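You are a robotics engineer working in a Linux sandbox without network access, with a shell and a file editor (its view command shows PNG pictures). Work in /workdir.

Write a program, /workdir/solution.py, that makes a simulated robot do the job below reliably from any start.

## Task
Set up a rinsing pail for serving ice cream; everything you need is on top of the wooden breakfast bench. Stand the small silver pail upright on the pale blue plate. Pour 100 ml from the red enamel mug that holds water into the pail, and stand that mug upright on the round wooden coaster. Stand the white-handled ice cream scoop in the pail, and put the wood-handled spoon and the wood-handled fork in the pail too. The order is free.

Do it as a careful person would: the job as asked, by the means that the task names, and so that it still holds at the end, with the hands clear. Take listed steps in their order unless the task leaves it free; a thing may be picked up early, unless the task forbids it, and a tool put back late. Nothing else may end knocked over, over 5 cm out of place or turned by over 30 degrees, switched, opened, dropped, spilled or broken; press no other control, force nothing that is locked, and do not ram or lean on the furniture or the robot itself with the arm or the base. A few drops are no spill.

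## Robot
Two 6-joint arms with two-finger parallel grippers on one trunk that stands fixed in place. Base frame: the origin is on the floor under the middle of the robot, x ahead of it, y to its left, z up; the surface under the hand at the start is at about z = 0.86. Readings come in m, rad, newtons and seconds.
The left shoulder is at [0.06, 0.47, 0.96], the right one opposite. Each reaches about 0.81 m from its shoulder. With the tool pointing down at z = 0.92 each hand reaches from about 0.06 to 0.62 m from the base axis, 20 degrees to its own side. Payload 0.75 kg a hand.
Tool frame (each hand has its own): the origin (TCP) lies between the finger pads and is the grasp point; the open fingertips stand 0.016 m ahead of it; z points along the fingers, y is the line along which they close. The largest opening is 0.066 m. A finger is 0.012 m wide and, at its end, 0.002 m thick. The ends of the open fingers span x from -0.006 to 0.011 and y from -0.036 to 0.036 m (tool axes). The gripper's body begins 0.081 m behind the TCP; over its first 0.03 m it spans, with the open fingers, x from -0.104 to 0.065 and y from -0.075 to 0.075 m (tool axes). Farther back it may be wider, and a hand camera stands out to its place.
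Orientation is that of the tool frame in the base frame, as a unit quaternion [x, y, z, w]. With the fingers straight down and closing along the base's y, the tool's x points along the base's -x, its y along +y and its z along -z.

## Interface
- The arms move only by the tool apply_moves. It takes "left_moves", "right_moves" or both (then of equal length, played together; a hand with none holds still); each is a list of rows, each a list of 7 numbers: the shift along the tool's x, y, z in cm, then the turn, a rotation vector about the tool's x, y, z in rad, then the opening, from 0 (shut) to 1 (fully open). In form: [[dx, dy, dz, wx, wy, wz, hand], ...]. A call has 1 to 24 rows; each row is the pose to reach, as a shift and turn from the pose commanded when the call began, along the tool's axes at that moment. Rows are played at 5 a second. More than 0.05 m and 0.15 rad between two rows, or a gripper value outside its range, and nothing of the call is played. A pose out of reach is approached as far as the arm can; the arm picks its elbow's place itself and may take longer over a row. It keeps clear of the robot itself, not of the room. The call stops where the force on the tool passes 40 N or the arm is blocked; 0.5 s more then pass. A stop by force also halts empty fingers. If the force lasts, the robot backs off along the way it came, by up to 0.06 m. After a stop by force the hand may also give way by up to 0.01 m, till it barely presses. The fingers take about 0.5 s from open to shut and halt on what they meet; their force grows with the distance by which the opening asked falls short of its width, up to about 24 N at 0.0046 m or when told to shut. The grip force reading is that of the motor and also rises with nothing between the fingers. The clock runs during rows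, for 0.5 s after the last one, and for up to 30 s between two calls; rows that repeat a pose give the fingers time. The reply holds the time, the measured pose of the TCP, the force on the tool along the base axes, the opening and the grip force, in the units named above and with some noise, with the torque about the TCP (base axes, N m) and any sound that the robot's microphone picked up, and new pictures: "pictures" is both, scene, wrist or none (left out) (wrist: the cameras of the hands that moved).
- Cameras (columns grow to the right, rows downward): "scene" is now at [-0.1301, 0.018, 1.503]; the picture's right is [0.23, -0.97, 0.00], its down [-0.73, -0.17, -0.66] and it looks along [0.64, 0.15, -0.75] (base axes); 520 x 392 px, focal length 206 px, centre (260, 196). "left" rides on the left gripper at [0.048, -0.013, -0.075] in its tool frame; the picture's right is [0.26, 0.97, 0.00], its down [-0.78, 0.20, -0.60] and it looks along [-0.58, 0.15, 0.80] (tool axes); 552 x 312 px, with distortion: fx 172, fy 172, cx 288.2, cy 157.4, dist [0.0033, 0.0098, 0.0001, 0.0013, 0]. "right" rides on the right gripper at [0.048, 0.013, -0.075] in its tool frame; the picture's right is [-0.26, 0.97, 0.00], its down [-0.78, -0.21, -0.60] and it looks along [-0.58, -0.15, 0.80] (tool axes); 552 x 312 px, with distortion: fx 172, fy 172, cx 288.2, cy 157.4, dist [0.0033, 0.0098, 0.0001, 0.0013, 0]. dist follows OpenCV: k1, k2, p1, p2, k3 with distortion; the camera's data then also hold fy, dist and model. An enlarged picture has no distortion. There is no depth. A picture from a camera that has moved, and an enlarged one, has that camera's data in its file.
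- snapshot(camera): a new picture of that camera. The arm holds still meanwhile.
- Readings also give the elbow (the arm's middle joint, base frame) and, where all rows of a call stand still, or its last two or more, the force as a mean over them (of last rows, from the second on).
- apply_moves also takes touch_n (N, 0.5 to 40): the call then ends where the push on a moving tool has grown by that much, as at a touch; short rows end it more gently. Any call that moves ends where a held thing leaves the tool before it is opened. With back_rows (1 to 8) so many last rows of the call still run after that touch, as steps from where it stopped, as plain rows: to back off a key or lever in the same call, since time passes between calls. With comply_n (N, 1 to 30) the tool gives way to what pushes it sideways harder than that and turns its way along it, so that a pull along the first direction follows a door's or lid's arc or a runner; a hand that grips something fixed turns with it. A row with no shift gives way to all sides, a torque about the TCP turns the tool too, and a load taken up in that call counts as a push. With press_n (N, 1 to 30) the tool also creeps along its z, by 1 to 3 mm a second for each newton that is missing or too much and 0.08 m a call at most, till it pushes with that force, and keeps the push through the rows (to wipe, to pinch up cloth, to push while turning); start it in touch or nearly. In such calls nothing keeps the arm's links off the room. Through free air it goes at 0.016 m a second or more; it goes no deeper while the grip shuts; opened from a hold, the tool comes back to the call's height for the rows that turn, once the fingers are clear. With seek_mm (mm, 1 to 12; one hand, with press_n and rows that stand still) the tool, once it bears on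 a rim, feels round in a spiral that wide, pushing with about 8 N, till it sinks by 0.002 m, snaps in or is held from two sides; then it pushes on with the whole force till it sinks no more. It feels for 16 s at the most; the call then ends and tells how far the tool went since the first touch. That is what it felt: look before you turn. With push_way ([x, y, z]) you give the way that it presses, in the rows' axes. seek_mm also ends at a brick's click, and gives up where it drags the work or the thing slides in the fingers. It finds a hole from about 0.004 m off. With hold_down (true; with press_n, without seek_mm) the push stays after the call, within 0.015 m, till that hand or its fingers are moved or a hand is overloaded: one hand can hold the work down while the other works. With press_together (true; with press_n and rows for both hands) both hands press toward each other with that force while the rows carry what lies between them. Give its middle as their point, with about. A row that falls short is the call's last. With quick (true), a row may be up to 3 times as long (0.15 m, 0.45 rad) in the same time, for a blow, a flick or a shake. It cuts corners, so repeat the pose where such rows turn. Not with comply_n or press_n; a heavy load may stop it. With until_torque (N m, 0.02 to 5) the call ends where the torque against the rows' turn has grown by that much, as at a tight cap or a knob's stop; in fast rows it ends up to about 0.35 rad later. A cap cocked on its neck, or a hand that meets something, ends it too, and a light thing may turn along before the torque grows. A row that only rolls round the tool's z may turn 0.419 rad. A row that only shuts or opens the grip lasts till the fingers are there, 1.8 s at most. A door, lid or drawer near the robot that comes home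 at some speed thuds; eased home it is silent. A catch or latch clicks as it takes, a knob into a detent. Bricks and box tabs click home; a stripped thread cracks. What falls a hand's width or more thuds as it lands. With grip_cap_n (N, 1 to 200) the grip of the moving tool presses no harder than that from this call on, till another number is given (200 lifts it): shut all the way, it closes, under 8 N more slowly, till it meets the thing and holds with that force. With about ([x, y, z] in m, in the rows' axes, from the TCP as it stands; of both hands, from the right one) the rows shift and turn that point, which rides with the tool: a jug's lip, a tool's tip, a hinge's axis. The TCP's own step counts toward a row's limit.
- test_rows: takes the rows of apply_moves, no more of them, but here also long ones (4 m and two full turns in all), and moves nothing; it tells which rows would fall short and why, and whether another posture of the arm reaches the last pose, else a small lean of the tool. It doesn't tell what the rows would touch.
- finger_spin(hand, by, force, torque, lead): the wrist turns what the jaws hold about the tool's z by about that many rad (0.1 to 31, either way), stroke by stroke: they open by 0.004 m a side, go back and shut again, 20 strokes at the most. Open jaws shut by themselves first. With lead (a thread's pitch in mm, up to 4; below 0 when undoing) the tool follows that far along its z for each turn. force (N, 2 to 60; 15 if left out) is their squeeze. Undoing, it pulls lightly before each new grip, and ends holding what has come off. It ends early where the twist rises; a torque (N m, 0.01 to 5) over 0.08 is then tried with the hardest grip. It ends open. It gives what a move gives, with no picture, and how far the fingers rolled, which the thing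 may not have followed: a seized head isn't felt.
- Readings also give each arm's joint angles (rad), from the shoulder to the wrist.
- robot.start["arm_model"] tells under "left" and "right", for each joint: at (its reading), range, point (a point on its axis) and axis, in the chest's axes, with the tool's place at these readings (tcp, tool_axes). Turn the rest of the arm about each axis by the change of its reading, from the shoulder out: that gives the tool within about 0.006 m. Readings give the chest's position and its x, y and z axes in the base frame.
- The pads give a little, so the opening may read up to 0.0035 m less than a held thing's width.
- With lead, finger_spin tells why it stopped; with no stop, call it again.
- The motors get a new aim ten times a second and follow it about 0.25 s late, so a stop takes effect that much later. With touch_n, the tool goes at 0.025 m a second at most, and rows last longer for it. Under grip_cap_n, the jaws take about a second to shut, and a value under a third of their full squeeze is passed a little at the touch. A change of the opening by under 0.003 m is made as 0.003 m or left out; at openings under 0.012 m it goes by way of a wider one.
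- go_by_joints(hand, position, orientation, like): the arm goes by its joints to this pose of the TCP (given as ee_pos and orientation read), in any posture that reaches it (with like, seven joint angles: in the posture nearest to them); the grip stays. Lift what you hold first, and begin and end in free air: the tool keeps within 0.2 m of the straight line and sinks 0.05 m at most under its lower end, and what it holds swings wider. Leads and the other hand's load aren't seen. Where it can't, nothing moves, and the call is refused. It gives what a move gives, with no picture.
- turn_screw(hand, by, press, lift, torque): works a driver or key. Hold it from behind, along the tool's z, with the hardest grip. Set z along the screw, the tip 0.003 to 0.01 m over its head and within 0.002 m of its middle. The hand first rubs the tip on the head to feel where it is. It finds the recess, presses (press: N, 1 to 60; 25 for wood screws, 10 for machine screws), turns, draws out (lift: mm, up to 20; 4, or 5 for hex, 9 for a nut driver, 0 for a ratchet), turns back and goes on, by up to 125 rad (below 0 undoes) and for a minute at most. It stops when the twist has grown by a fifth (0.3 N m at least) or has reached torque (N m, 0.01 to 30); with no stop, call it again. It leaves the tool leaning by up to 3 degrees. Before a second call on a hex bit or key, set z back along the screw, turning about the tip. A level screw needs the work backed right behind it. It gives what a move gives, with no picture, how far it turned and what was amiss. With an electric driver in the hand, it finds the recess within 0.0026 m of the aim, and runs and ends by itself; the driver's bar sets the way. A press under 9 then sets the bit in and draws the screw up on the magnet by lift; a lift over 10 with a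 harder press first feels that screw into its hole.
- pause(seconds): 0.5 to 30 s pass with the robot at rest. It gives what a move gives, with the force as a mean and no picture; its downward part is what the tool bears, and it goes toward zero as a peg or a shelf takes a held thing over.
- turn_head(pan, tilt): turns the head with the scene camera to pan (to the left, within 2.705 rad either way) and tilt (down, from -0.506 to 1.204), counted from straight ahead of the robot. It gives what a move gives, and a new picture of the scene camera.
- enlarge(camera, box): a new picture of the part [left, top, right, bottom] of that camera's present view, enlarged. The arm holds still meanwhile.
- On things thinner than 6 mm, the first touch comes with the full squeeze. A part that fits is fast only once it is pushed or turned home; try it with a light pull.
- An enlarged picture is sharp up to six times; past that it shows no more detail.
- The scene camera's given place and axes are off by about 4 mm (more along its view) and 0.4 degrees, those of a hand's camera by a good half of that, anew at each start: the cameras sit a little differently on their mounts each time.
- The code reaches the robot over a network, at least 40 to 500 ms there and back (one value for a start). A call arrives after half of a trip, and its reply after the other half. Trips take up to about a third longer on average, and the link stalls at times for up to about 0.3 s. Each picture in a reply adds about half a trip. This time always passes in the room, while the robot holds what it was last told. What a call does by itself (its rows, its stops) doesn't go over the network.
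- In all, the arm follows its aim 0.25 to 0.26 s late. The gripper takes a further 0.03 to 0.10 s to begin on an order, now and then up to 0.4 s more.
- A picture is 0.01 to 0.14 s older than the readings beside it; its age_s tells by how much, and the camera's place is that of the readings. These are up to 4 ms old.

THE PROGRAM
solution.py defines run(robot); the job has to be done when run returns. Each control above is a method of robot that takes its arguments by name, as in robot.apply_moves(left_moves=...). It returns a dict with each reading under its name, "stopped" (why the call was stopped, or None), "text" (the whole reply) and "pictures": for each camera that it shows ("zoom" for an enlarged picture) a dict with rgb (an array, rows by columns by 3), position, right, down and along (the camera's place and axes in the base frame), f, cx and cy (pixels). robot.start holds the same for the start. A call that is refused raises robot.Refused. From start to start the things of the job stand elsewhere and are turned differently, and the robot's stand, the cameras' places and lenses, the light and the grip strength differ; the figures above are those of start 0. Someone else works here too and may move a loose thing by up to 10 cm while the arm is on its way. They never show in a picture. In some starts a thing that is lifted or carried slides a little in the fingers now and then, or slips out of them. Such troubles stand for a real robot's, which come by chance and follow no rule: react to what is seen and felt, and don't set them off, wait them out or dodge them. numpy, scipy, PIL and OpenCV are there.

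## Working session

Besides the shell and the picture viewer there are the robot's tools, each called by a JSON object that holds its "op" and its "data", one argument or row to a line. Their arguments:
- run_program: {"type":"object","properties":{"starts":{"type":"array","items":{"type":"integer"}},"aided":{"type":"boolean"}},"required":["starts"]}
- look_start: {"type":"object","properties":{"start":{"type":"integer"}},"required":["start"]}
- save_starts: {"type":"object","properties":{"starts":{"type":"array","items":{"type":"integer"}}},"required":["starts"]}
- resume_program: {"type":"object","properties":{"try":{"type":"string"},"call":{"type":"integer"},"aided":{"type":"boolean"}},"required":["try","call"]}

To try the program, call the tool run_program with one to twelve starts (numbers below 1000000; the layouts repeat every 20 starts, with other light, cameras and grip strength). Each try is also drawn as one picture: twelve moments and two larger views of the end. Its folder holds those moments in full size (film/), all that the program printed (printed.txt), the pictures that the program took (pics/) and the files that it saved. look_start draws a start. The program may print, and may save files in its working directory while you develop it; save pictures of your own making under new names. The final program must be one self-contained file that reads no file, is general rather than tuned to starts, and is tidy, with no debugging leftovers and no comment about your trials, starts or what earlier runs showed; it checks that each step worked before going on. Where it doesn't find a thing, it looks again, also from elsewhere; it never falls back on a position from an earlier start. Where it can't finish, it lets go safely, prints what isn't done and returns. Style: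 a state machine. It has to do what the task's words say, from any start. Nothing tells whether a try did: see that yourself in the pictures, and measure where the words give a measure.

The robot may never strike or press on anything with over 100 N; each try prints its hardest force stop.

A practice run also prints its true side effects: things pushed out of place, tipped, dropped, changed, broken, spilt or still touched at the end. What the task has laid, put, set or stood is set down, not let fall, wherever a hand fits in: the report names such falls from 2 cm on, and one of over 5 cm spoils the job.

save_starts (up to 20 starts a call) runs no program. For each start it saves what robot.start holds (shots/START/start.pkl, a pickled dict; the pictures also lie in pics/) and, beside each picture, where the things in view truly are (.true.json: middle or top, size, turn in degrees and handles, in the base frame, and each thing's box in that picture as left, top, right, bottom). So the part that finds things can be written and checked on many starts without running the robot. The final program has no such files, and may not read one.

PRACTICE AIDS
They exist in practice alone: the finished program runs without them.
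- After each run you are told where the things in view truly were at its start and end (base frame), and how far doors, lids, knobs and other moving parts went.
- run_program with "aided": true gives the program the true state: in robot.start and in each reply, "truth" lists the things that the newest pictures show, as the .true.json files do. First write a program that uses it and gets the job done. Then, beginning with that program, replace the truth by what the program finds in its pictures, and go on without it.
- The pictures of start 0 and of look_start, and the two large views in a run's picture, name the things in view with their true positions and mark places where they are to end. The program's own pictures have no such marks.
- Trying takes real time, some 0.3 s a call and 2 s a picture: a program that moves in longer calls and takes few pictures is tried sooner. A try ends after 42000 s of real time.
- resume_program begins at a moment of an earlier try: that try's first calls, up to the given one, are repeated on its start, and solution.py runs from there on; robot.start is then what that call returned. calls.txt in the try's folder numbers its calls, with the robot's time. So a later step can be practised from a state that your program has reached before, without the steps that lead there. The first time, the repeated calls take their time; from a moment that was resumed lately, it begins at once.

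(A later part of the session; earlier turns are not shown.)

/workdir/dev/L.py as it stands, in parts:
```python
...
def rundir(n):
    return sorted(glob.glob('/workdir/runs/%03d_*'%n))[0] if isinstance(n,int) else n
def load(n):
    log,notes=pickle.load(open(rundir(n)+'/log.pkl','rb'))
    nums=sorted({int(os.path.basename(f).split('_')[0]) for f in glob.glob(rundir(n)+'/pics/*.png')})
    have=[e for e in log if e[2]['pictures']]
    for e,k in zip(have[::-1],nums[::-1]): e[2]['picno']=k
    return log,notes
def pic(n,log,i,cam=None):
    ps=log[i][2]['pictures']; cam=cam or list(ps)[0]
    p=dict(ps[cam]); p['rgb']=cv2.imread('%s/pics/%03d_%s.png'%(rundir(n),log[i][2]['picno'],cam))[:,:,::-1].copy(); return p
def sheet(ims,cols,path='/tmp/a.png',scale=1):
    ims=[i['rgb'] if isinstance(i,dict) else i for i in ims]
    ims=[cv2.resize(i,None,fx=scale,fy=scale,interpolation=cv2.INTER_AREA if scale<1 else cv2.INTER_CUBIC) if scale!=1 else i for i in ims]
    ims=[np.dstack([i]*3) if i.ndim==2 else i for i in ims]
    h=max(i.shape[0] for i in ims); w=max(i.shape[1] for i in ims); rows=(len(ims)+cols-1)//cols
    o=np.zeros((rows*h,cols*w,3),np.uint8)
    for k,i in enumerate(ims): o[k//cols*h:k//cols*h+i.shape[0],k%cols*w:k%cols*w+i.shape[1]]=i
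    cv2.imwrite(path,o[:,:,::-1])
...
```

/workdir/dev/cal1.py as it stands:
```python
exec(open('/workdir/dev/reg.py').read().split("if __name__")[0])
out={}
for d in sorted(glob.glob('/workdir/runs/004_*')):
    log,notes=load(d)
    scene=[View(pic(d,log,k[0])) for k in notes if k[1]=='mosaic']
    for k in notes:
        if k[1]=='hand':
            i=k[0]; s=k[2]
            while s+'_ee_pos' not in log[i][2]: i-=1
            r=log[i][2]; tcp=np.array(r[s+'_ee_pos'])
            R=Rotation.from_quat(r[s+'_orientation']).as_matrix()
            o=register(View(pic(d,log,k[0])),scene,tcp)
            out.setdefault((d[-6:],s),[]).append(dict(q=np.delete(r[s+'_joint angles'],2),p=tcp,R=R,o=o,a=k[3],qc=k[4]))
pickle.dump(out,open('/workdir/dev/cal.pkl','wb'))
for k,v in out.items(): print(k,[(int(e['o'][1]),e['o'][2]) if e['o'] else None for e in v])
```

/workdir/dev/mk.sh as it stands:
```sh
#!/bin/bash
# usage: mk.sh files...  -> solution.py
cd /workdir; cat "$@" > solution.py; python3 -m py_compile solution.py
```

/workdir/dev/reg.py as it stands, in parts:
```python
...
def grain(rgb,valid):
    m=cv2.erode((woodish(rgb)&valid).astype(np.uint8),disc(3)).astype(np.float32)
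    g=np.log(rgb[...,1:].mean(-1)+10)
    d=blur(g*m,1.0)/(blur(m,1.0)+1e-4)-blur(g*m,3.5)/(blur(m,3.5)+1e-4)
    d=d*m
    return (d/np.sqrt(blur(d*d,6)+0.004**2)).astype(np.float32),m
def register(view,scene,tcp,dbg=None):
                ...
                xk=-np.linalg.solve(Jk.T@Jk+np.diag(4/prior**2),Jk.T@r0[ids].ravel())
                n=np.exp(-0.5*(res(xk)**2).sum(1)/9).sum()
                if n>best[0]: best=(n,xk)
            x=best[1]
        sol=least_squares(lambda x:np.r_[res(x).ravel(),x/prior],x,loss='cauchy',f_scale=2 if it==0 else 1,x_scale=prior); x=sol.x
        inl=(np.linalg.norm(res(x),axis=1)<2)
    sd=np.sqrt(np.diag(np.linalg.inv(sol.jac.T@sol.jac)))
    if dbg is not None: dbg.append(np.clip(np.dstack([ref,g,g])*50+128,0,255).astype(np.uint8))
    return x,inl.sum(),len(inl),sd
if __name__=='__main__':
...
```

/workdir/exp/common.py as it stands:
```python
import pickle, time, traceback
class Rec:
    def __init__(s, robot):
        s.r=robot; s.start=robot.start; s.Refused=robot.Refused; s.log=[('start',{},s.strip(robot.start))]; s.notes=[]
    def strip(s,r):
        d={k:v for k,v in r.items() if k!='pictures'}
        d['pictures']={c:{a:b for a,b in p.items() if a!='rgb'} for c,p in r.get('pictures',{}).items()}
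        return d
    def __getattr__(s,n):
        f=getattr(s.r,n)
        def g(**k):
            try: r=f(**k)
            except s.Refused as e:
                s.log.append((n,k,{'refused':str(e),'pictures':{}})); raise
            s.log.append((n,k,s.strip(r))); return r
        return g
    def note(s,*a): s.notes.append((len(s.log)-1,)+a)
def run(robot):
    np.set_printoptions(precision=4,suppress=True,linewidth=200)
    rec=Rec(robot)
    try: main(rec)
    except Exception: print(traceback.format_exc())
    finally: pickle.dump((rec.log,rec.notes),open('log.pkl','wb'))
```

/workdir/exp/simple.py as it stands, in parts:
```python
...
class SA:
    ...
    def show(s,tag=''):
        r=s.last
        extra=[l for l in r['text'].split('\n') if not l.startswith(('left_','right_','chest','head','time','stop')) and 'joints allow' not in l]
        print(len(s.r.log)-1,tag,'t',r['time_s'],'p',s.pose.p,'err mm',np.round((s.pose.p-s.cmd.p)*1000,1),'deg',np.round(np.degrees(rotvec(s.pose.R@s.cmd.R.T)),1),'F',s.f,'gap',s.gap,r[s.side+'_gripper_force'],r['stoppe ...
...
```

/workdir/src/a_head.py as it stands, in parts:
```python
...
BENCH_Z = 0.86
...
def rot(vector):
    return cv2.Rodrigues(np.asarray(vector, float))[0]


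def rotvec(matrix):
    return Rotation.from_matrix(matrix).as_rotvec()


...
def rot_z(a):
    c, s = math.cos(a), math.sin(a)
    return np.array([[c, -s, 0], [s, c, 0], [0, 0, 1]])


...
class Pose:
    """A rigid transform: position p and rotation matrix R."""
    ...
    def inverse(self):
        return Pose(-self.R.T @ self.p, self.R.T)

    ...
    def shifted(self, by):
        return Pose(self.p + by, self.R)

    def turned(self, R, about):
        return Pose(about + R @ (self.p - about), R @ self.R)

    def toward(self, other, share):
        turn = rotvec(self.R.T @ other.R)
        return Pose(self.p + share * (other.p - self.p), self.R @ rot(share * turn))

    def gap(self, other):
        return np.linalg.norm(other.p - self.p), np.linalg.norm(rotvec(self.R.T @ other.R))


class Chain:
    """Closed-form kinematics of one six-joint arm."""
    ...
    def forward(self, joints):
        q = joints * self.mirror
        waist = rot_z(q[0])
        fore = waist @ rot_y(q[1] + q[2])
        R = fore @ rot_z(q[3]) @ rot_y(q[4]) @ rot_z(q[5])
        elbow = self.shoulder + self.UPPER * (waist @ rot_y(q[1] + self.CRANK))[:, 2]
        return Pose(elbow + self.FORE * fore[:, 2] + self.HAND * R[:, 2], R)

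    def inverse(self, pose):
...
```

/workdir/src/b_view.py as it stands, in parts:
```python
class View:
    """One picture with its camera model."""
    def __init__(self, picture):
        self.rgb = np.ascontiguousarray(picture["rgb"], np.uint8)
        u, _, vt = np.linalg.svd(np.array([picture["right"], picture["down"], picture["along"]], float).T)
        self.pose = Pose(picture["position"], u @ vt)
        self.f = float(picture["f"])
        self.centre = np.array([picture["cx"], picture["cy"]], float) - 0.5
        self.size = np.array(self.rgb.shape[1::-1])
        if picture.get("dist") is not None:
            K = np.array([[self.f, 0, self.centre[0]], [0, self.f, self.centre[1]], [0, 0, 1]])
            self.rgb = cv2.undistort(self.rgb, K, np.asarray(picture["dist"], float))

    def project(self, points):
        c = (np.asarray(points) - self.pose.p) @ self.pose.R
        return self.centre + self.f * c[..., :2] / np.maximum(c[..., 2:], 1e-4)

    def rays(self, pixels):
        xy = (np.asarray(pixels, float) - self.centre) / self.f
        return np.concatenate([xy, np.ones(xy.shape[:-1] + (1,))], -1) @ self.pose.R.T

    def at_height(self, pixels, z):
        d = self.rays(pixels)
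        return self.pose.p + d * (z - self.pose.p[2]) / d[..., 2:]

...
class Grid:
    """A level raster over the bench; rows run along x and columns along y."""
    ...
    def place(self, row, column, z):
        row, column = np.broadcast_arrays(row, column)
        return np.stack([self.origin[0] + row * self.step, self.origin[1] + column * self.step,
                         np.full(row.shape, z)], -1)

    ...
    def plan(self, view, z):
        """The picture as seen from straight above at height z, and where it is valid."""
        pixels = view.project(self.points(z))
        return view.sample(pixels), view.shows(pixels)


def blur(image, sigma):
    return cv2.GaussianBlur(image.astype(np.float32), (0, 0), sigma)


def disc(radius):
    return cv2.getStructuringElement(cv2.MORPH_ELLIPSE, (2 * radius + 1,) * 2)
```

```bash
cd /workdir; python3 - <<'E'
s=open('dev/reg.py').read()
s=s.replace("return x,inl.sum(),len(inl),sd","view.pose=read\n    return x,inl.sum(),len(inl),sd,(view.rays(pix)@read.R)[inl],B[inl],read.p,read.R,scene[0].pose.p,scene[0].pose.R")
open('dev/reg.py','w').write(s)
E
python3 dev/cal1.py >/dev/null; cat > dev/cal3.py <<'E'
exec(open('/workdir/dev/reg.py').read().split("if __name__")[0])
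D=pickle.load(open('/workdir/dev/cal.pkl','rb'))
rng=np.random.default_rng(0)
CH={s:Chain(s) for s in('left','right')}
PR=np.r_[[.004,.004,.01],[.005]*3,np.tile(np.r_[[.01,.01,.015,.025,.025,.04],[.0025,.0025,.005],[.003]*3],2)]
def hit(P,r):
    d=r@P.R.T; return (P.p+d*(BENCH_Z-P.p[2])/d[:,2:])[:,:2]
def res1(x,e,extra=False):
    o=e['o']; S=Pose(o[8],o[9]); H=Pose(o[6],o[7]); a=x[6:18] if e['s']=='left' else x[18:30]
    ch=CH[e['s']]; ids=e['ids']; rs=(o[5][ids]-S.p)@S.R; rh=o[4][ids]; q=e['q']+a[:6]
    if len(x)>30:
        rs=rs*[1,1,1+x[30]]; rh=rh*[1,1,1+x[31+(e['s']=='left')]]+[x[33],x[34],0]
    Ht=ch.forward(q)@ch.forward(e['q']).inverse()@H@Pose(a[6:9],rot(a[9:]))
    return hit(S@Pose(x[:3],rot(x[3:6])),rs)-hit(Ht,rh)
def fit(es,PR=PR):
    return least_squares(lambda x:np.concatenate([res1(x,e).ravel()/0.001 for e in es]+[x/PR]),PR*0,x_scale=PR).x
for st in ('start2','start3','start4'):
    es=[]
    for s in CH:
        for e in D[(st,s)]:
            e['s']=s; e['ids']=rng.choice(len(e['o'][4]),40,replace=False); es.append(e)
    x=fit(es); rms=lambda x,es:np.sqrt(np.mean([(res1(x,e)**2).sum(1).mean() for e in es]))*1000
    print(st,'rms',rms(x,es).round(2),np.round(x*1000,1))
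    x2=fit(es,np.r_[PR,[.02]*5]); print('  with f',rms(x2,es).round(2),np.round(x2[30:]*1000,1),np.round(x2[:6]*1000,1))
    for n in (2,3,4,6):
        E=[]
        for t in range(6):
            sub=[es[i] for i in np.r_[rng.choice(32,n,replace=False),32+rng.choice(32,n,replace=False)]]
            y=fit(sub); err=[]
            for e in es:
                k=6 if e['s']=='left' else 18; ch=CH[e['s']]; S=Pose(e['o'][8],e['o'][9])
                A=ch.forward(e['q']+x[k:k+6]); B=ch.forward(e['q']+y[k:k+6])
                St=S@Pose(x[:3],rot(x[3:6])); Se=S@Pose(y[:3],rot(y[3:6])); g=np.r_[A.p[:2],BENCH_Z]
                m=np.r_[hit(Se,((g-St.p)@St.R)[None])[0]-g[:2],0]
                err.append([np.linalg.norm(B.p-A.p-m)*1000,np.degrees(A.gap(B)[1]),np.linalg.norm(m)*1000])
            E.append(np.r_[np.sqrt((np.array(err)**2).mean(0)),np.max(err,0)])
        print('  n',n,'rel mm, deg, map mm; max',np.mean(E,0).round(2))
E
python3 dev/cal3.py
```

```text
start2 rms 0.79 [ -2.9   0.6   5.5  -4.6   1.1   1.6  -2.8  -0.8  -2.3  37.   -5.8  18.8  -2.4   3.1   1.6   4.1  -1.   -1.8 -12.7  -4.4   6.5   8.6  24.6 -36.8  -1.4   2.5  -0.4   0.9   0.3  -0.5]
  with f 0.78 [-3.8  4.2  3.1 -1.4 -3.3] [-2.9 -0.1  8.5 -5.5  1.2  1.8]
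  n 2 rel mm, deg, map mm; max [2.13 0.31 2.03 3.95 0.57 3.46]
  n 3 rel mm, deg, map mm; max [1.68 0.3  1.92 3.23 0.45 3.27]
  n 4 rel mm, deg, map mm; max [1.15 0.17 1.16 2.41 0.32 1.73]
  n 6 rel mm, deg, map mm; max [0.58 0.11 0.52 1.03 0.19 0.88]
start3 rms 1.0 [  4.1  -1.7  -4.1  -0.9  -0.2  -0.3  10.7   6.2 -13.6 -37.1  17.1  56.4  -2.2  -0.6  -3.1  -0.5   0.4   0.3   5.4   5.3  -2.8 -11.3 -16.9 -41.5   0.2  -1.2   1.2  -1.4  -3.   -3.9]
  with f 0.99 [-5.8 -7.4  6.9  0.6 -0.5] [ 3.8 -2.8  0.5 -2.3  0.2 -0.2]
  n 2 rel mm, deg, map mm; max [2.5  0.39 1.96 4.42 0.73 3.08]
  n 3 rel mm, deg, map mm; max [2.24 0.39 2.05 4.3  0.64 3.53]
  n 4 rel mm, deg, map mm; max [1.54 0.29 1.27 2.77 0.4  2.08]
  n 6 rel mm, deg, map mm; max [1.15 0.24 0.64 2.28 0.33 1.07]
start4 rms 0.81 [ -3.7  -3.7  -7.7   5.2   8.4   1.3  20.8   4.9  -4.5 -41.6 -15.  -32.2   2.6   3.6   3.7   1.1  -0.    0.1  -6.8  -1.2   4.7   1.8   7.  -66.6  -0.3  -0.3   1.3   2.8   2.9   1.9]
  with f 0.8 [ 0.8 -5.   0.1 -2.8  0.3] [-3.6 -3.6 -8.3  5.3  8.3  1.4]
  n 2 rel mm, deg, map mm; max [2.61 0.28 2.8  5.51 0.52 4.64]
  n 3 rel mm, deg, map mm; max [1.58 0.2  0.87 2.69 0.32 1.49]
  n 4 rel mm, deg, map mm; max [1.1  0.17 0.65 2.15 0.3  1.33]
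  n 6 rel mm, deg, map mm; max [0.66 0.11 0.5  1.13 0.16 0.87]
```

```bash
cd /workdir; cat > dev/cal4.py <<'E'
exec(open('/workdir/dev/cal3.py').read().split("for st in")[0])
ch=CH['right']; e0=D[('start3','right')][0]; mount=Pose(e0['p'],e0['R']).inverse()@Pose(e0['o'][6],e0['o'][7])
allr=np.concatenate([e['o'][4] for e in D[('start3','right')]])
C=[]
while len(C)<500:
    q=np.round(rng.uniform([-0.3,-0.8,0.6,-1.5,0.5,-2.6],[1.0,0.9,2.6,1.5,2.0,2.6])/0.05)*0.05
    P=ch.forward(q)
    if not(1.07<P.p[2]<1.13 and 0.2<P.p[0]<0.4 and -0.6<P.p[1]<0.0 and P.R[2,2]<-0.35 and (P.p-0.2*P.R[:,2])[0]<0.42): continue
    H=P@mount; r=allr[rng.choice(len(allr),400)]; r=r[(r@H.R.T)[:,2]<-0.5]; h=hit(H,r); ok=(h[:,0]>0.3)&(h[:,0]<0.48)&(np.linalg.norm(h-P.p[:2],axis=1)<0.25)
    if ok.sum()<170: continue
    e=dict(q=q,s='right',ids=np.arange(40),o=[0]*4+[r[ok][:40],np.c_[h[ok][:40],np.full(40,BENCH_Z)],H.p,H.R,e0['o'][8],e0['o'][9]])
    J=np.stack([res1(1e-3*PR*v,e).ravel()/0.001/1e-3 for v in np.eye(30)],1); C.append((q,J.T@J,P))
Tm=[]
for e in D[('start3','right')]:
    P=ch.forward(e['q']); S=Pose(e['o'][8],e['o'][9]); g=np.r_[P.p[:2],BENCH_Z]
    def f(x):
        B=ch.forward(e['q']+x[18:24]); m=np.r_[hit(S@Pose(x[:3],rot(x[3:6])),((g-S.p)@S.R)[None])[0]-g[:2],0]
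        return np.r_[(B.p-P.p-m)*[1,1,2],0.1*rotvec(B.R@P.R.T)]
    Tm.append(np.stack([f(1e-3*PR*v)/1e-3 for v in np.eye(30)],1))
Tm=np.concatenate(Tm); Wm=Tm.T@Tm/32
cost=lambda ids:np.sqrt(np.trace(Wm@np.linalg.inv(np.eye(30)+sum(C[i][1] for i in ids))))*1000
import itertools
park=ch.inverse(Pose([0.12,-0.74,1.2],rot_z(-1.35)@np.diag([-1.,1,-1]))); print('park',park)
for n in (4,5):
    ids=list(range(n))
    for it in range(3):
        for k in range(n): ids[k]=min(range(len(C)),key=lambda i:cost(ids[:k]+[i]+ids[k+1:]))
    tour=lambda p:sum(np.abs(a-b).max() for a,b in zip([park]+[C[i][0] for i in p],[C[i][0] for i in p]+[park]))
    p=min(itertools.permutations(ids),key=tour); print(n,cost(ids),tour(p))
    for i in p: print('  ',C[i][0],C[i][2].p,C[i][2].R[:,2])
E
python3 dev/cal4.py; python3 - <<'E'
import pickle,numpy as np
np.set_printoptions(precision=1,suppress=True,linewidth=200)
D=pickle.load(open('/workdir/dev/cal.pkl','rb'))
for k,v in D.items():
    E=np.array([e['q']-e['qc'] for e in v])*1000; S=np.sign([e['qc']-e['a'] for e in v])
    print(k,'pos dir',np.array([E[S[:,j]>0,j].mean() for j in range(6)]),'neg dir',np.array([E[S[:,j]<0,j].mean() for j in range(6)]),'sd',np.array([E[S[:,j]<0,j].std() for j in range(6)]))
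E
```

```text
park [-1.3521 -0.1687  1.2753  0.      2.035  -0.0021]
4 1.0500853488221982 8.154254761841909
   [ 1.    0.35  1.2  -0.75  1.95 -1.95] [ 0.376  -0.2123  1.0901] [ 0.3405 -0.6417 -0.6873]
   [ 0.95 -0.75  2.4  -0.9   1.35 -1.  ] [ 0.2845 -0.4188  1.0719] [ 0.7208 -0.306  -0.6219]
   [0.7  0.15 1.6  0.95 0.9  1.3 ] [ 0.3641 -0.0472  1.0824] [-0.0048  0.8291 -0.5592]
   [-0.15 -0.05  1.5   0.15  2.    0.85] [ 0.3422 -0.4852  1.1102] [-0.281   0.1799 -0.9427]
5 0.7923313634527238 9.3
   [-0.15 -0.05  1.55 -0.45  1.95 -1.25] [ 0.3265 -0.592   1.1117] [-0.367  -0.3532 -0.8606]
   [ 0.4  -0.7   2.2  -0.15  0.85 -2.25] [ 0.3393 -0.3763  1.1101] [ 0.6985  0.1734 -0.6943]
   [ 1.    0.35  1.2  -0.75  1.95 -1.95] [ 0.376  -0.2123  1.0901] [ 0.3405 -0.6417 -0.6873]
   [ 0.95 -0.75  2.4  -0.9   1.35 -1.  ] [ 0.2845 -0.4188  1.0719] [ 0.7208 -0.306  -0.6219]
   [0.85 0.55 0.75 0.4  1.85 1.45] [ 0.3277 -0.0518  1.0795] [-0.3002  0.2255 -0.9268]
('start2', 'left') pos dir [-2.1  1.7  0.1 -5.4 -6.8 -3.8] neg dir [ 3.5 21.4 17.7  2.9  3.5  3.3] sd [4.2 6.3 8.7 3.8 4.2 3.2]
('start2', 'right') pos dir [-2.6  0.7 -0.  -3.7 -5.7 -4.9] neg dir [ 3.4 25.3 15.5  5.3  2.6  3.1] sd [4.9 7.7 5.  3.  3.5 5.9]
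('start3', 'left') pos dir [-2.9  2.  -1.4 -5.4 -3.  -4.7] neg dir [ 2.9 25.4 13.7  4.7  5.   3. ] sd [2.2 6.9 4.4 4.6 3.9 4.7]
('start3', 'right') pos dir [-1.7  1.9  0.3 -3.8 -3.9 -6.7] neg dir [ 2.7 21.  15.5  4.5  2.8  4.5] sd [2.3 8.2 4.  4.2 3.2 3.6]
('start4', 'left') pos dir [-1.9  4.5 -0.9 -4.4 -4.  -3.3] neg dir [ 5.  25.9 12.   2.6  5.2  5.7] sd [2.5 6.7 2.8 4.1 3.3 3. ]
('start4', 'right') pos dir [-3.4 -0.1  0.3 -5.8 -5.6 -4.3] neg dir [ 4.1 22.2 16.1  2.8  2.1  4. ] sd [2.7 9.  3.4 3.4 2.9 2.3]
```

```bash
cd /workdir; cat >> src/a_head.py <<'E'

    def room(self, joints):
        """How far, in rad, a posture is from joint ends, the stretched arm and the straight wrist."""
        if joints is None:
            return -1.0
        return min((joints - self.LOW).min() - 0.03, (self.HIGH - joints).min() - 0.03,
                   joints[2] - self.CRANK - 0.15, joints[4] - 0.12)


class Setback(Exception):
    """A step did not go as planned."""
E
cat > src/c_arm.py <<'E'


class Arm:
    """Moves one arm in true coordinates, making up for its joints' offsets and play."""

    PARK = np.array([-1.35, -0.17, 1.28, 0.0, 2.03, 0.0])
    LEAD_RISING = np.array([0.003, -0.002, 0.0, 0.004, 0.004, 0.004])
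    LEAD_FALLING = np.array([-0.003, -0.022, -0.014, -0.004, -0.004, -0.004])
    MAX_GAP = 0.066

    def __init__(self, robot, side):
        self.robot, self.side, self.chain = robot, side, Chain(side)
        self.offsets, self.lead, self.trim = np.zeros(6), np.zeros(6), np.zeros(6)
        self.read(robot.start)
        self.command = self.chain.forward(self.reading)
        self.opening = min(1.0, self.gap / self.MAX_GAP)

    @property
    def joints(self):
        return self.reading + self.offsets

    @property
    def pose(self):
        return self.chain.forward(self.joints)

    def read(self, reply):
        self.reading = np.delete(np.array(reply[self.side + "_joint angles"], float), 2)
        self.gap = reply[self.side + "_finger_gap"]

    def wait(self, seconds):
        self.read(self.robot.pause(seconds=seconds))

    def solve(self, pose):
        joints = self.chain.inverse(pose)
        if self.chain.room(joints) < -0.02:
            raise Setback("a pose is out of the %s arm's reach" % self.side)
        return joints

    def jump(self, joints):
        """Lets the robot go to a posture by itself, which also fixes the commanded pose anew."""
        target = self.chain.forward(joints - self.offsets)
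        reply = self.robot.go_by_joints(
            hand=self.side, position=target.p.tolist(), like=np.insert(joints, 2, 0.0).tolist(),
            orientation=Rotation.from_matrix(target.R).as_quat().tolist())
        self.read(reply)
        self.lead, self.trim = np.zeros(6), np.zeros(6)
        self.command = self.chain.forward(self.reading) if reply["stopped"] else target
        if reply["stopped"]:
            raise Setback(reply["stopped"])

    def play(self, poses, **options):
        """Plays one call of commanded poses. True if it ended at an expected touch."""
        back = self.command.inverse()
        steps = [back @ pose for pose in poses]
        rows = [np.r_[100 * step.p, rotvec(step.R), self.opening].tolist() for step in steps]
        reply = self.robot.apply_moves(**{self.side + "_moves": rows}, **options)
        self.read(reply)
        if not reply["stopped"] and "as far as the arm can" not in reply["text"]:
            self.command = poses[-1]
            return False
        measured = self.chain.forward(self.reading)
        if "on the row's line" in reply["text"]:
            way = [a.toward(b, t) for a, b in zip([self.command] + poses, poses) for t in np.linspace(0, 1, 9)]
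            self.command = min(way, key=lambda pose: np.dot(pose.gap(measured), (1.0, 0.1)))
        else:
            self.command = measured
        if "as much as was asked" in reply["text"]:
            return True
        raise Setback(reply["stopped"] or "the %s arm fell short" % self.side)

    def follow(self, curve, speed=0.16, turn=0.52, **options):
        """Follows curve(t), true joints for t from 0 to 1, easing in and out. True at a touch."""
        times = np.linspace(0, 1, 41)
        poses = [self.chain.forward(curve(t)) for t in times]
        gaps = np.array([a.gap(b) for a, b in zip(poses, poses[1:])])
        rows = np.r_[0, np.cumsum(5 * (gaps / (speed, turn)).max(1) + 1e-6)]
        calls = math.ceil(rows[-1] / 21)
        count = math.ceil(rows[-1] / calls) + 2
        pace = np.minimum(np.minimum(np.arange(1, count + 1), np.arange(count, 0, -1)), 3)
        last = curve(0.0)
        for call in range(calls):
            commands = []
            for t in np.interp((call + np.cumsum(pace) / pace.sum()) / calls * rows[-1], rows, times):
                joints = curve(t)
                self.lead = np.clip(self.lead + np.clip(4 * (joints - last), -0.012, 0.012),
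                                    self.LEAD_FALLING, self.LEAD_RISING)
                self.trim = self.trim * math.exp(-np.abs(joints - last).max() / 0.5)
                commands.append(self.chain.forward(joints - self.offsets + self.lead + self.trim))
                last = joints
            if self.play(commands, **options):
                return True
        return False

    def line(self, target, **options):
        start = self.pose
        return self.follow(lambda t: self.solve(start.toward(target, t)), **options)

    def swing(self, joints, **options):
        start = self.joints
        return self.follow(lambda t: start + t * (joints - start), **options)

    def settle(self, target, within=0.003):
        """Works off what the soft joints have left of the way to a pose in free air."""
        for _ in range(3):
            shift, turn = self.pose.gap(target)
            if shift < within and turn < 8 * within:
                return
            self.trim = np.clip(self.trim + 0.7 * (self.solve(target) - self.joints), -0.05, 0.05)
            self.line(target)

    def touch(self, target, force=4.0, speed=0.015):
        """Goes toward a pose till something stops the tool twice at the same place. True if so."""
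        for attempt in range(6):
            before = self.pose
            if not self.line(target, speed=speed, turn=0.2, touch_n=force):
                return False
            if attempt and before.gap(self.pose)[0] < 0.001:
                break
        return True

    def grip(self, gap, rows=1, **options):
        self.opening = min(1.0, gap / self.MAX_GAP)
        self.play([self.command] * rows, **options)
E
cat > src/d_eyes.py <<'E'


def wood_grain(rgb, valid):
    """The bench's grain with even contrast, and where there is wood to show it."""
    red, green, blue = np.moveaxis(blur(rgb, 1.0), -1, 0)
    wood = valid & (red > 70) & (red > 1.15 * blue) & (green > blue) & (green > 0.5 * red)
    wood = cv2.erode(wood.astype(np.uint8), disc(3)).astype(np.float32)
    shade = np.log(rgb[..., 1:].mean(-1) + 10) * wood
    fine, coarse = (blur(shade, s) / (blur(wood, s) + 1e-4) for s in (1.0, 3.5))
    detail = (fine - coarse) * wood
    return (detail / np.sqrt(blur(detail ** 2, 6) + 0.004 ** 2)).astype(np.float32), wood


def match_patches(reference, grain, wood, reach, half=18):
    """Cells of one grain picture and the cells of the reference that look the same."""
    pairs, edge = [], half + reach
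    for r in range(edge, grain.shape[0] - edge, 14):
        for c in range(edge, grain.shape[1] - edge, 14):
            patch = np.s_[r - half:r + half + 1, c - half:c + half + 1]
            if wood[patch].mean() < 0.75:
                continue
            s = cv2.matchTemplate(reference[r - edge:r + edge + 1, c - edge:c + edge + 1], grain[patch], cv2.TM_CCORR)
            i, j = np.unravel_index(s.argmax(), s.shape)
            if s[i, j] > 0.3 * grain[patch].size and 0 < i < 2 * reach and 0 < j < 2 * reach:
                pairs.append((r, c, r + i - reach + vertex(*s[i - 1:i + 2, j]),
                              c + j - reach + vertex(*s[i, j - 1:j + 2])))
    return np.array(pairs).reshape(-1, 4).T


def vertex(before, peak, after):
    """Where the parabola through three evenly spaced values has its top."""
    return 0.5 * (after - before) / np.maximum(2 * peak - before - after, 1e-9)


def on_bench(camera, rays):
    d = rays @ camera.R.T
    return (camera.p + d * (BENCH_Z - camera.p[2]) / d[:, 2:])[:, :2]


def nudge(pose, error):
    return pose @ Pose(error[:3], rot(error[3:]))


class Eyes:
    """Takes pictures, and calibrates cameras and joints by the wood grain that all cameras see."""

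    HEAD = (0.2, 0.9)
    POSTURES = np.array([[-0.15, -0.05, 1.55, -0.45, 1.95, -1.25], [0.95, -0.8, 2.35, -0.9, 1.35, -1.0],
                         [1.0, 0.35, 1.15, -0.75, 1.95, -1.95], [0.7, 0.1, 1.6, 0.95, 0.9, 1.3],
                         [-0.15, -0.05, 1.5, 0.15, 2.0, 0.85]])
    SCENE_SPREAD = [0.004, 0.004, 0.01, 0.005, 0.005, 0.005]
    ARM_SPREAD = [0.012, 0.008, 0.012, 0.03, 0.025, 0.045, 0.0025, 0.0025, 0.004, 0.003, 0.003, 0.003]
    SPREAD = np.array(SCENE_SPREAD + 2 * ARM_SPREAD)
    PART = {"left": slice(6, 18), "right": slice(18, 30)}

    def __init__(self, robot, arms):
        self.robot, self.arms = robot, arms
        self.errors = np.zeros(len(self.SPREAD))
        self.ties, self.tiles, self.frame = [], [], None
        self.random = np.random.default_rng(0)

    def scene_view(self, picture):
        view = View(picture)
        view.pose = nudge(view.given, self.errors[:6])
        return view

    def hand_camera(self, arm, reading, given, errors):
        own = errors[self.PART[arm.side]]
        return nudge(arm.chain.forward(reading + own[:6]) @ arm.chain.forward(reading).inverse() @ given, own[6:])

    def hand_view(self, arm):
        arm.wait(0.5)
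        view = View(self.robot.snapshot(camera=arm.side)["pictures"][arm.side])
        view.pose = self.hand_camera(arm, arm.reading, view.given, self.errors)
        return view

    def turn_head(self, pan, tilt):
        self.frame = self.scene_view(self.robot.turn_head(pan=pan, tilt=tilt)["pictures"]["scene"])

    def close_up(self, point, focal):
        """An enlarged scene picture with that focal length, centred on a point."""
        half = self.frame.size / 2 * self.frame.f / focal
        middle = np.clip(self.frame.project(point), half, self.frame.size - half)
        box = np.r_[middle - half, middle + half].tolist()
        return self.scene_view(self.robot.enlarge(camera="scene", box=box)["pictures"]["zoom"])

    def survey(self):
        """Enlarged pictures that together cover the bench as far as the arms reach."""
        self.tiles = [self.close_up([0.35, y, BENCH_Z], 860) for y in (0.62, 0.32, 0.06, -0.2, -0.45)]
        return self.tiles

    def tie_points(self, view, tcp):
        """Rays of a hand picture and the places on the surveyed bench that they show."""
        ahead = view.at_height(view.project(tcp), BENCH_Z) - tcp
        x, y = tcp[:2] + 0.7 * np.clip(ahead[:2], -0.1, 0.1)
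        grid = Grid(x - 0.17, x + 0.17, y - 0.2, y + 0.2, 0.001)
        layers = [wood_grain(*grid.plan(tile, BENCH_Z)) for tile in self.tiles]
        reference = sum(grain for grain, _ in layers) / np.maximum(sum(wood for _, wood in layers), 1)
        first, error, spread = view.pose, np.zeros(6), np.repeat([0.012, 0.06], 3)

        def moved(e):
            return first.turned(rot(e[3:]), tcp).shifted(e[:3])

        def miss(e):
            return (on_bench(moved(e), rays) - places[:, :2]) / (0.0006, 0.0012)

        for reach in (36, 8, 3):
            r, c, true_r, true_c = match_patches(reference, *wood_grain(*grid.plan(view, BENCH_Z)), reach)
            if len(r) < 25:
                return None
            rays = (grid.place(r, c, BENCH_Z) - view.pose.p) @ view.pose.R
            places = grid.place(true_r, true_c, BENCH_Z)
            if not error.any():
                now = miss(error)
                slope = np.stack([(miss(1e-5 * e) - now) / 1e-5 for e in np.eye(6)], -1)
                guesses = []
                for trio in self.random.integers(len(r), size=(400, 3)):
                    J = slope[trio].reshape(-1, 6)
                    guesses.append(-np.linalg.solve(J.T @ J + np.diag(4 / spread ** 2), J.T @ now[trio].ravel()))
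                error = max(guesses, key=lambda e: np.exp(-(miss(e) ** 2).sum(1) / 18).sum())
            error = least_squares(lambda e: np.r_[miss(e).ravel(), e / spread], error, loss="cauchy",
                                  f_scale=1.5, x_scale=spread).x
            view.pose = moved(error)
        good = np.flatnonzero(np.linalg.norm(miss(error), axis=1) < 2)
        if len(good) < max(35, 0.85 * len(rays)):
            return None
        good = self.random.permutation(good)[:40]
        return rays[good], places[good]

    def calibrate(self, arm):
        """Adds what a hand's camera sees now to the calibration. False if it saw too little wood."""
        view = self.hand_view(arm)
        points = self.tie_points(view, arm.pose.p)
        if points is None:
            return False
        scene = self.tiles[0]
        self.ties.append((arm, arm.reading, view.given, points[0], scene.given, (points[1] - scene.pose.p) @ scene.pose.R))

        def misses(errors):
            parts = [on_bench(self.hand_camera(a, reading, hand, errors), hand_rays)
                     - on_bench(nudge(head, errors[:6]), head_rays)
                     for a, reading, hand, hand_rays, head, head_rays in self.ties]
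            return np.r_[np.concatenate(parts).ravel() / 0.0012, errors / self.SPREAD]

        self.errors = least_squares(misses, self.errors, x_scale=self.SPREAD, loss="soft_l1", f_scale=3, max_nfev=12).x
        for each in self.arms:
            each.offsets = self.errors[self.PART[each.side]][:6]
        for tile in self.tiles:
            tile.pose = nudge(tile.given, self.errors[:6])
        return True
E
sed -i 's|        self.pose = Pose(picture\["position"\], u @ vt)|        self.pose = self.given = Pose(picture["position"], u @ vt)|' src/b_view.py
cat > exp/setup.py <<'E'
DOWN=np.diag([-1.,1,-1])
def truth(r): return {o['name']:o for o in r.get('truth',[])}
def setup(robot):
    L,R=Arm(robot,'left'),Arm(robot,'right'); eyes=Eyes(robot,(L,R))
    L.jump(L.PARK); R.jump(R.PARK); eyes.turn_head(*eyes.HEAD); eyes.survey(); robot.note('survey')
    ok=[]
    for A in (R,L):
        for q in eyes.POSTURES:
            A.swing(q); ok.append(int(eyes.calibrate(A)))
        if A is R: A.jump(A.PARK)
    robot.note('errors',eyes.errors.copy())
    if not all(ok): print('calib',ok)
    return L,R,eyes
E
cat > exp/e3.py <<'E'
def main(robot):
    T=truth(robot.start)
    L,R,eyes=setup(robot); L.jump(L.PARK)
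    eyes.close_up(np.array(T['enamel camping mug']['centre'])+[0,0,0.01],2400); robot.note('mug')
    eyes.close_up(np.array(T['ice pail']['centre']),1500); robot.note('pail')
E
dev/mk.sh src/[a-d]_*.py exp/common.py exp/setup.py exp/e3.py
```

```text
(no output)
```

{"op": "run_program", "data": {
  "starts": [0,5,6,7,8,9],
  "aided": true
}}

```text
start 0: the program ran to its end; ended at 93 s after 46 calls; force stops 0; side effects: none; picture: runs/005_start0/film.png
truly, at the start (base frame, m): ice pail middle [0.43, -0.03, 0.91], turned 90.0 degrees; dessert plate middle [0.39, 0.15, 0.866], turned 90.0 degrees; enamel camping mug middle [0.422, 0.351, 0.897], turned 81.0 degrees; birch coaster middle [0.424, 0.48, 0.864], turned 97.0 degrees; ice cream scoop middle [0.29, 0.451, 0.873], turned -113.0 degrees; wood-handled spoon middle [0.294, -0.073, 0.864], turned 62.0 degrees; wood-handled fork middle [0.33, -0.209, 0.864], turned 77.0 degrees; enamel water jug middle [0.573, -0.43, 0.945], turned -150.0 degrees; halved orange middle [0.558, 0.205, 0.892], turned 170.0 degrees; halved orange middle [0.558, 0.295, 0.892], turned -150.0 degrees; batter jug middle [0.583, -0.668, 0.92], turned -110.0 degrees; stoneware mug middle [0.561, 0.025, 0.905], turned -120.0 degrees; ground coffee jar middle [0.57, -0.23, 0.903], turned -90.0 degrees; small cutting board middle [0.6, 0.25, 0.867], turned 90.0 degrees
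truly, at the end (base frame, m): ice pail middle [0.43, -0.03, 0.91], turned 90.0 degrees; dessert plate middle [0.39, 0.15, 0.866], turned 90.0 degrees; enamel camping mug middle [0.422, 0.351, 0.897], turned 81.0 degrees; birch coaster middle [0.424, 0.48, 0.864], turned 97.0 degrees; ice cream scoop middle [0.29, 0.451, 0.873], turned -113.0 degrees; wood-handled spoon middle [0.294, -0.073, 0.864], turned 62.0 degrees; wood-handled fork middle [0.33, -0.209, 0.864], turned 77.0 degrees

start 5: the program ran to its end; ended at 107 s after 46 calls; force stops 0; side effects: none; picture: runs/005_start5/film.png
truly, at the start (base frame, m): ice pail middle [0.43, -0.03, 0.91], turned 90.0 degrees; dessert plate middle [0.39, 0.15, 0.866], turned 90.0 degrees; enamel camping mug middle [0.446, 0.354, 0.897], turned 88.0 degrees; birch coaster middle [0.42, 0.568, 0.864], turned -40.0 degrees; ice cream scoop middle [0.287, 0.386, 0.873], turned 88.0 degrees; wood-handled spoon middle [0.287, -0.254, 0.864], turned 45.0 degrees; wood-handled fork middle [0.345, -0.147, 0.864], turned -86.0 degrees; enamel water jug middle [0.573, -0.43, 0.945], turned -150.0 degrees; halved orange middle [0.558, 0.205, 0.892], turned 170.0 degrees; halved orange middle [0.558, 0.295, 0.892], turned -150.0 degrees; batter jug middle [0.583, -0.668, 0.92], turned -110.0 degrees; stoneware mug middle [0.561, 0.025, 0.905], turned -120.0 degrees; small cutting board middle [0.6, 0.25, 0.867], turned 90.0 degrees; walnut middle [0.538, 0.432, 0.881], turned 130.0 degrees; ground coffee jar middle [0.57, -0.23, 0.903], turned -90.0 degrees
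truly, at the end (base frame, m): ice pail middle [0.43, -0.03, 0.91], turned 90.0 degrees; dessert plate middle [0.39, 0.15, 0.866], turned 90.0 degrees; enamel camping mug middle [0.446, 0.354, 0.897], turned 88.0 degrees; birch coaster middle [0.42, 0.568, 0.864], turned -40.0 degrees; ice cream scoop middle [0.287, 0.386, 0.873], turned 88.0 degrees; wood-handled spoon middle [0.287, -0.254, 0.864], turned 45.0 degrees; wood-handled fork middle [0.345, -0.147, 0.864], turned -86.0 degrees

start 6: the program ran to its end; ended at 95 s after 46 calls; force stops 0; side effects: none; picture: runs/005_start6/film.png
truly, at the start (base frame, m): ice pail middle [0.38, -0.03, 0.91], turned 90.0 degrees; dessert plate middle [0.34, 0.15, 0.866], turned 90.0 degrees; enamel camping mug middle [0.38, 0.348, 0.897], turned 90.0 degrees; birch coaster middle [0.366, 0.56, 0.864], turned 135.0 degrees; ice cream scoop middle [0.226, 0.415, 0.873], turned 77.0 degrees; wood-handled spoon middle [0.244, -0.21, 0.864], turned -71.0 degrees; wood-handled fork middle [0.286, -0.095, 0.864], turned 90.0 degrees; enamel water jug middle [0.523, -0.43, 0.945], turned -150.0 degrees; halved orange middle [0.508, 0.295, 0.892], turned -150.0 degrees; halved orange middle [0.508, 0.205, 0.892], turned 170.0 degrees; walnut middle [0.488, 0.432, 0.881], turned 130.0 degrees; walnut middle [0.518, 0.416, 0.881], turned -20.0 degrees; batter jug middle [0.533, -0.668, 0.92], turned -110.0 degrees; walnut middle [0.516, 0.451, 0.881], turned 80.0 degrees; small cutting board middle [0.55, 0.25, 0.867], turned 90.0 degrees; walnut middle [0.549, 0.433, 0.881], turned -170.0 degrees
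truly, at the end (base frame, m): ice pail middle [0.38, -0.03, 0.91], turned 90.0 degrees; dessert plate middle [0.34, 0.15, 0.866], turned 90.0 degrees; enamel camping mug middle [0.38, 0.348, 0.897], turned 90.0 degrees; birch coaster middle [0.366, 0.56, 0.864], turned 135.0 degrees; ice cream scoop middle [0.226, 0.415, 0.873], turned 77.0 degrees; wood-handled spoon middle [0.244, -0.21, 0.864], turned -71.0 degrees; wood-handled fork middle [0.286, -0.095, 0.864], turned 90.0 degrees
truly, parts that move: coffee mill crank turns from 0 (shut) to 360 (open) degrees: 0 at the start, 0 to 0 on the way, 0 at the end; breakfast bench third top drawer slides from 0 (shut) to 710 (open) mm: 0 at the start, 0 to 0 on the way, 0 at the end

start 7: the program ran to its end; ended at 87 s after 46 calls; force stops 0; side effects: none; picture: runs/005_start7/film.png
truly, at the start (base frame, m): ice pail middle [0.38, -0.03, 0.91], turned 90.0 degrees; dessert plate middle [0.34, 0.15, 0.866], turned 90.0 degrees; enamel camping mug middle [0.379, 0.352, 0.897], turned -65.0 degrees; birch coaster middle [0.315, 0.54, 0.864], turned 115.0 degrees; ice cream scoop middle [0.26, 0.36, 0.873], turned 90.0 degrees; wood-handled spoon middle [0.236, -0.215, 0.864], turned -139.0 degrees; wood-handled fork middle [0.286, -0.095, 0.864], turned 90.0 degrees; enamel water jug middle [0.523, -0.43, 0.945], turned -150.0 degrees; halved orange middle [0.508, 0.295, 0.892], turned -150.0 degrees; halved orange middle [0.508, 0.205, 0.892], turned 170.0 degrees; walnut middle [0.488, 0.432, 0.881], turned 130.0 degrees; walnut middle [0.518, 0.416, 0.881], turned -20.0 degrees; walnut middle [0.516, 0.451, 0.881], turned 80.0 degrees; batter jug middle [0.533, -0.668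, 0.92], turned -110.0 degrees; small cutting board middle [0.55, 0.25, 0.867], turned 90.0 degrees; walnut middle [0.549, 0.433, 0.881], turned -170.0 degrees
truly, at the end (base frame, m): ice pail middle [0.38, -0.03, 0.91], turned 90.0 degrees; dessert plate middle [0.34, 0.15, 0.866], turned 90.0 degrees; enamel camping mug middle [0.379, 0.352, 0.897], turned -65.0 degrees; birch coaster middle [0.315, 0.54, 0.864], turned 115.0 degrees; ice cream scoop middle [0.26, 0.36, 0.873], turned 90.0 degrees; wood-handled spoon middle [0.236, -0.215, 0.864], turned -139.0 degrees; wood-handled fork middle [0.286, -0.095, 0.864], turned 90.0 degrees

start 8: the program ran to its end; ended at 87 s after 46 calls; force stops 0; side effects: none; picture: runs/005_start8/film.png
truly, at the start (base frame, m): ice pail middle [0.48, 0.02, 0.91], turned 90.0 degrees; dessert plate middle [0.44, 0.2, 0.866], turned 90.0 degrees; enamel camping mug middle [0.48, 0.398, 0.897], turned 90.0 degrees; birch coaster middle [0.396, 0.575, 0.864], turned 107.0 degrees; ice cream scoop middle [0.36, 0.41, 0.873], turned 90.0 degrees; wood-handled spoon middle [0.343, -0.149, 0.864], turned 122.0 degrees; wood-handled fork middle [0.386, -0.045, 0.864], turned 90.0 degrees; halved orange middle [0.608, 0.255, 0.892], turned 170.0 degrees; enamel water jug middle [0.623, -0.38, 0.945], turned -150.0 degrees; halved orange middle [0.608, 0.345, 0.892], turned -150.0 degrees; batter jug middle [0.633, -0.618, 0.92], turned -110.0 degrees; walnut middle [0.588, 0.482, 0.881], turned 130.0 degrees; stoneware mug middle [0.611, 0.075, 0.905], turned -120.0 degrees
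truly, at the end (base frame, m): ice pail middle [0.48, 0.02, 0.91], turned 90.0 degrees; dessert plate middle [0.44, 0.2, 0.866], turned 90.0 degrees; enamel camping mug middle [0.48, 0.398, 0.897], turned 90.0 degrees; birch coaster middle [0.396, 0.575, 0.864], turned 107.0 degrees; ice cream scoop middle [0.36, 0.41, 0.873], turned 90.0 degrees; wood-handled spoon middle [0.343, -0.149, 0.864], turned 122.0 degrees; wood-handled fork middle [0.386, -0.045, 0.864], turned 90.0 degrees

start 9: the program ran to its end; ended at 94 s after 46 calls; force stops 0; side effects: none; picture: runs/005_start9/film.png
truly, at the start (base frame, m): ice pail middle [0.38, 0.02, 0.91], turned 90.0 degrees; dessert plate middle [0.34, 0.2, 0.866], turned 90.0 degrees; enamel camping mug middle [0.35, 0.363, 0.897], turned -176.0 degrees; birch coaster middle [0.38, 0.492, 0.864], turned 90.0 degrees; ice cream scoop middle [0.277, 0.529, 0.873], turned -78.0 degrees; wood-handled spoon middle [0.243, 0.048, 0.864], turned -92.0 degrees; wood-handled fork middle [0.283, -0.111, 0.864], turned 115.0 degrees; enamel water jug middle [0.523, -0.38, 0.945], turned -150.0 degrees; halved orange middle [0.508, 0.345, 0.892], turned -150.0 degrees; halved orange middle [0.508, 0.255, 0.892], turned 170.0 degrees; batter jug middle [0.533, -0.618, 0.92], turned -110.0 degrees; walnut middle [0.488, 0.482, 0.881], turned 130.0 degrees; small cutting board middle [0.55, 0.3, 0.867], turned 90.0 degrees; walnut middle [0.518, 0.466, 0.881], turned -20.0 degrees; stoneware mug middle [0.511, 0.075, 0.905], turned -120.0 degrees; halved orange middle [0.593, 0.345, 0.892], turned 130.0 degrees
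truly, at the end (base frame, m): ice pail middle [0.38, 0.02, 0.91], turned 90.0 degrees; dessert plate middle [0.34, 0.2, 0.866], turned 90.0 degrees; enamel camping mug middle [0.35, 0.363, 0.897], turned -176.0 degrees; birch coaster middle [0.38, 0.492, 0.864], turned 90.0 degrees; ice cream scoop middle [0.277, 0.529, 0.873], turned -78.0 degrees; wood-handled spoon middle [0.243, 0.048, 0.864], turned -92.0 degrees; wood-handled fork middle [0.283, -0.111, 0.864], turned 115.0 degrees
truly, parts that move: breakfast bench third top drawer slides from 0 (shut) to 710 (open) mm: 0 at the start, 0 to 0 on the way, 0 at the end
calib [1, 1, 1, 1, 1, 1, 0, 1, 1, 1]
```

```bash
cd /workdir; cat > dev/S.py <<'E'
import sys; sys.path.insert(0,'/workdir/dev')
from L import *
import time
for _f in sorted(glob.glob('/workdir/src/*.py')): exec(compile(open(_f).read(),_f,'exec'))
NAMES={'pail':'ice pail','plate':'dessert plate','mug':'enamel camping mug','coaster':'birch coaster','scoop':'ice cream scoop','spoon':'wood-handled spoon','fork':'wood-handled fork'}
class Run:
    def __init__(s,d):
        s.d=d=rundir(d); s.log,s.notes=load(d); s.name=os.path.basename(d)
        e=[n[2] for n in s.notes if n[1]=='errors']; s.err=e[-1] if e else np.zeros(30)
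        lay=int(d.split('start')[1].split('_')[0])%20
        T={o['name']:o for o in json.load(open('/workdir/shots/%d/pics/000_scene.true.json'%lay))['things']}
        s.T={k:T[v] for k,v in NAMES.items()}
    def idx(s,tag): return [n[0] for n in s.notes if n[1]==tag]
    def reading(s,i,side):
        while side+'_ee_pos' not in s.log[i][2]: i-=1
        return np.delete(np.array(s.log[i][2][side+'_joint angles']),2)
    def tcp(s,i,side):
        return Chain(side).forward(s.reading(i,side)+s.err[Eyes.PART[side]][:6])
    def view(s,i):
        v=View(pic(s.d,s.log,i)); cam=s.log[i][1].get('camera','scene')
        if cam=='scene': v.pose=nudge(v.given,s.err[:6])
        else:
            own=s.err[Eyes.PART[cam]]; q=s.reading(i,cam); ch=Chain(cam)
            v.pose=nudge(ch.forward(q+own[:6])@ch.forward(q).inverse()@v.given,own[6:])
        return v
    def tiles(s,k=0):
        i=s.idx('survey')[k]; return [s.view(j) for j in range(i-4,i+1)]
    def truth(s,i):
        T={o['name']:o for o in s.log[i][2].get('truth',[])}; return {k:T[v] for k,v in NAMES.items() if v in T}
def runs(*pat): return [Run(d) for p in pat for d in sorted(glob.glob('/workdir/runs/%s*'%p))]
def circ(c,r,n=48):
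    a=np.linspace(0,2*np.pi,n,endpoint=False); return np.asarray(c)+r*np.c_[np.cos(a),np.sin(a),0*a]
def dots(img,pix,col=(0,255,0),k=1):
    for u,v in (np.asarray(pix).reshape(-1,2)+0.5)*k-0.5:
        if 0<=u<img.shape[1]-1 and 0<=v<img.shape[0]-1: cv2.circle(img,(int(round(u*8)),int(round(v*8))),7,col,-1,cv2.LINE_AA,3)
    return img
E
cat > /tmp/t.py <<'E'
exec(open('/workdir/dev/S.py').read())
ims=[]
for r in runs('005'):
    v=r.view(r.idx('mug')[0]); c=np.array(r.T['mug']['centre']); im=v.rgb.copy()
    dots(im,v.project(circ([c[0],c[1],0.935],0.036,24))); ims.append(im[20:-20,80:-80])
for r in runs('005'):
    v=r.view(r.idx('pail')[0]); c=np.array(r.T['pail']['centre']); im=v.rgb.copy()
    dots(im,v.project(circ([c[0],c[1],0.96],0.0645)));dots(im,v.project(circ([c[0],c[1],0.86],0.047))); ims.append(im[20:-20,80:-80])
sheet(ims,4)
E
python3 /tmp/t.py
```

```text
(no output)
```

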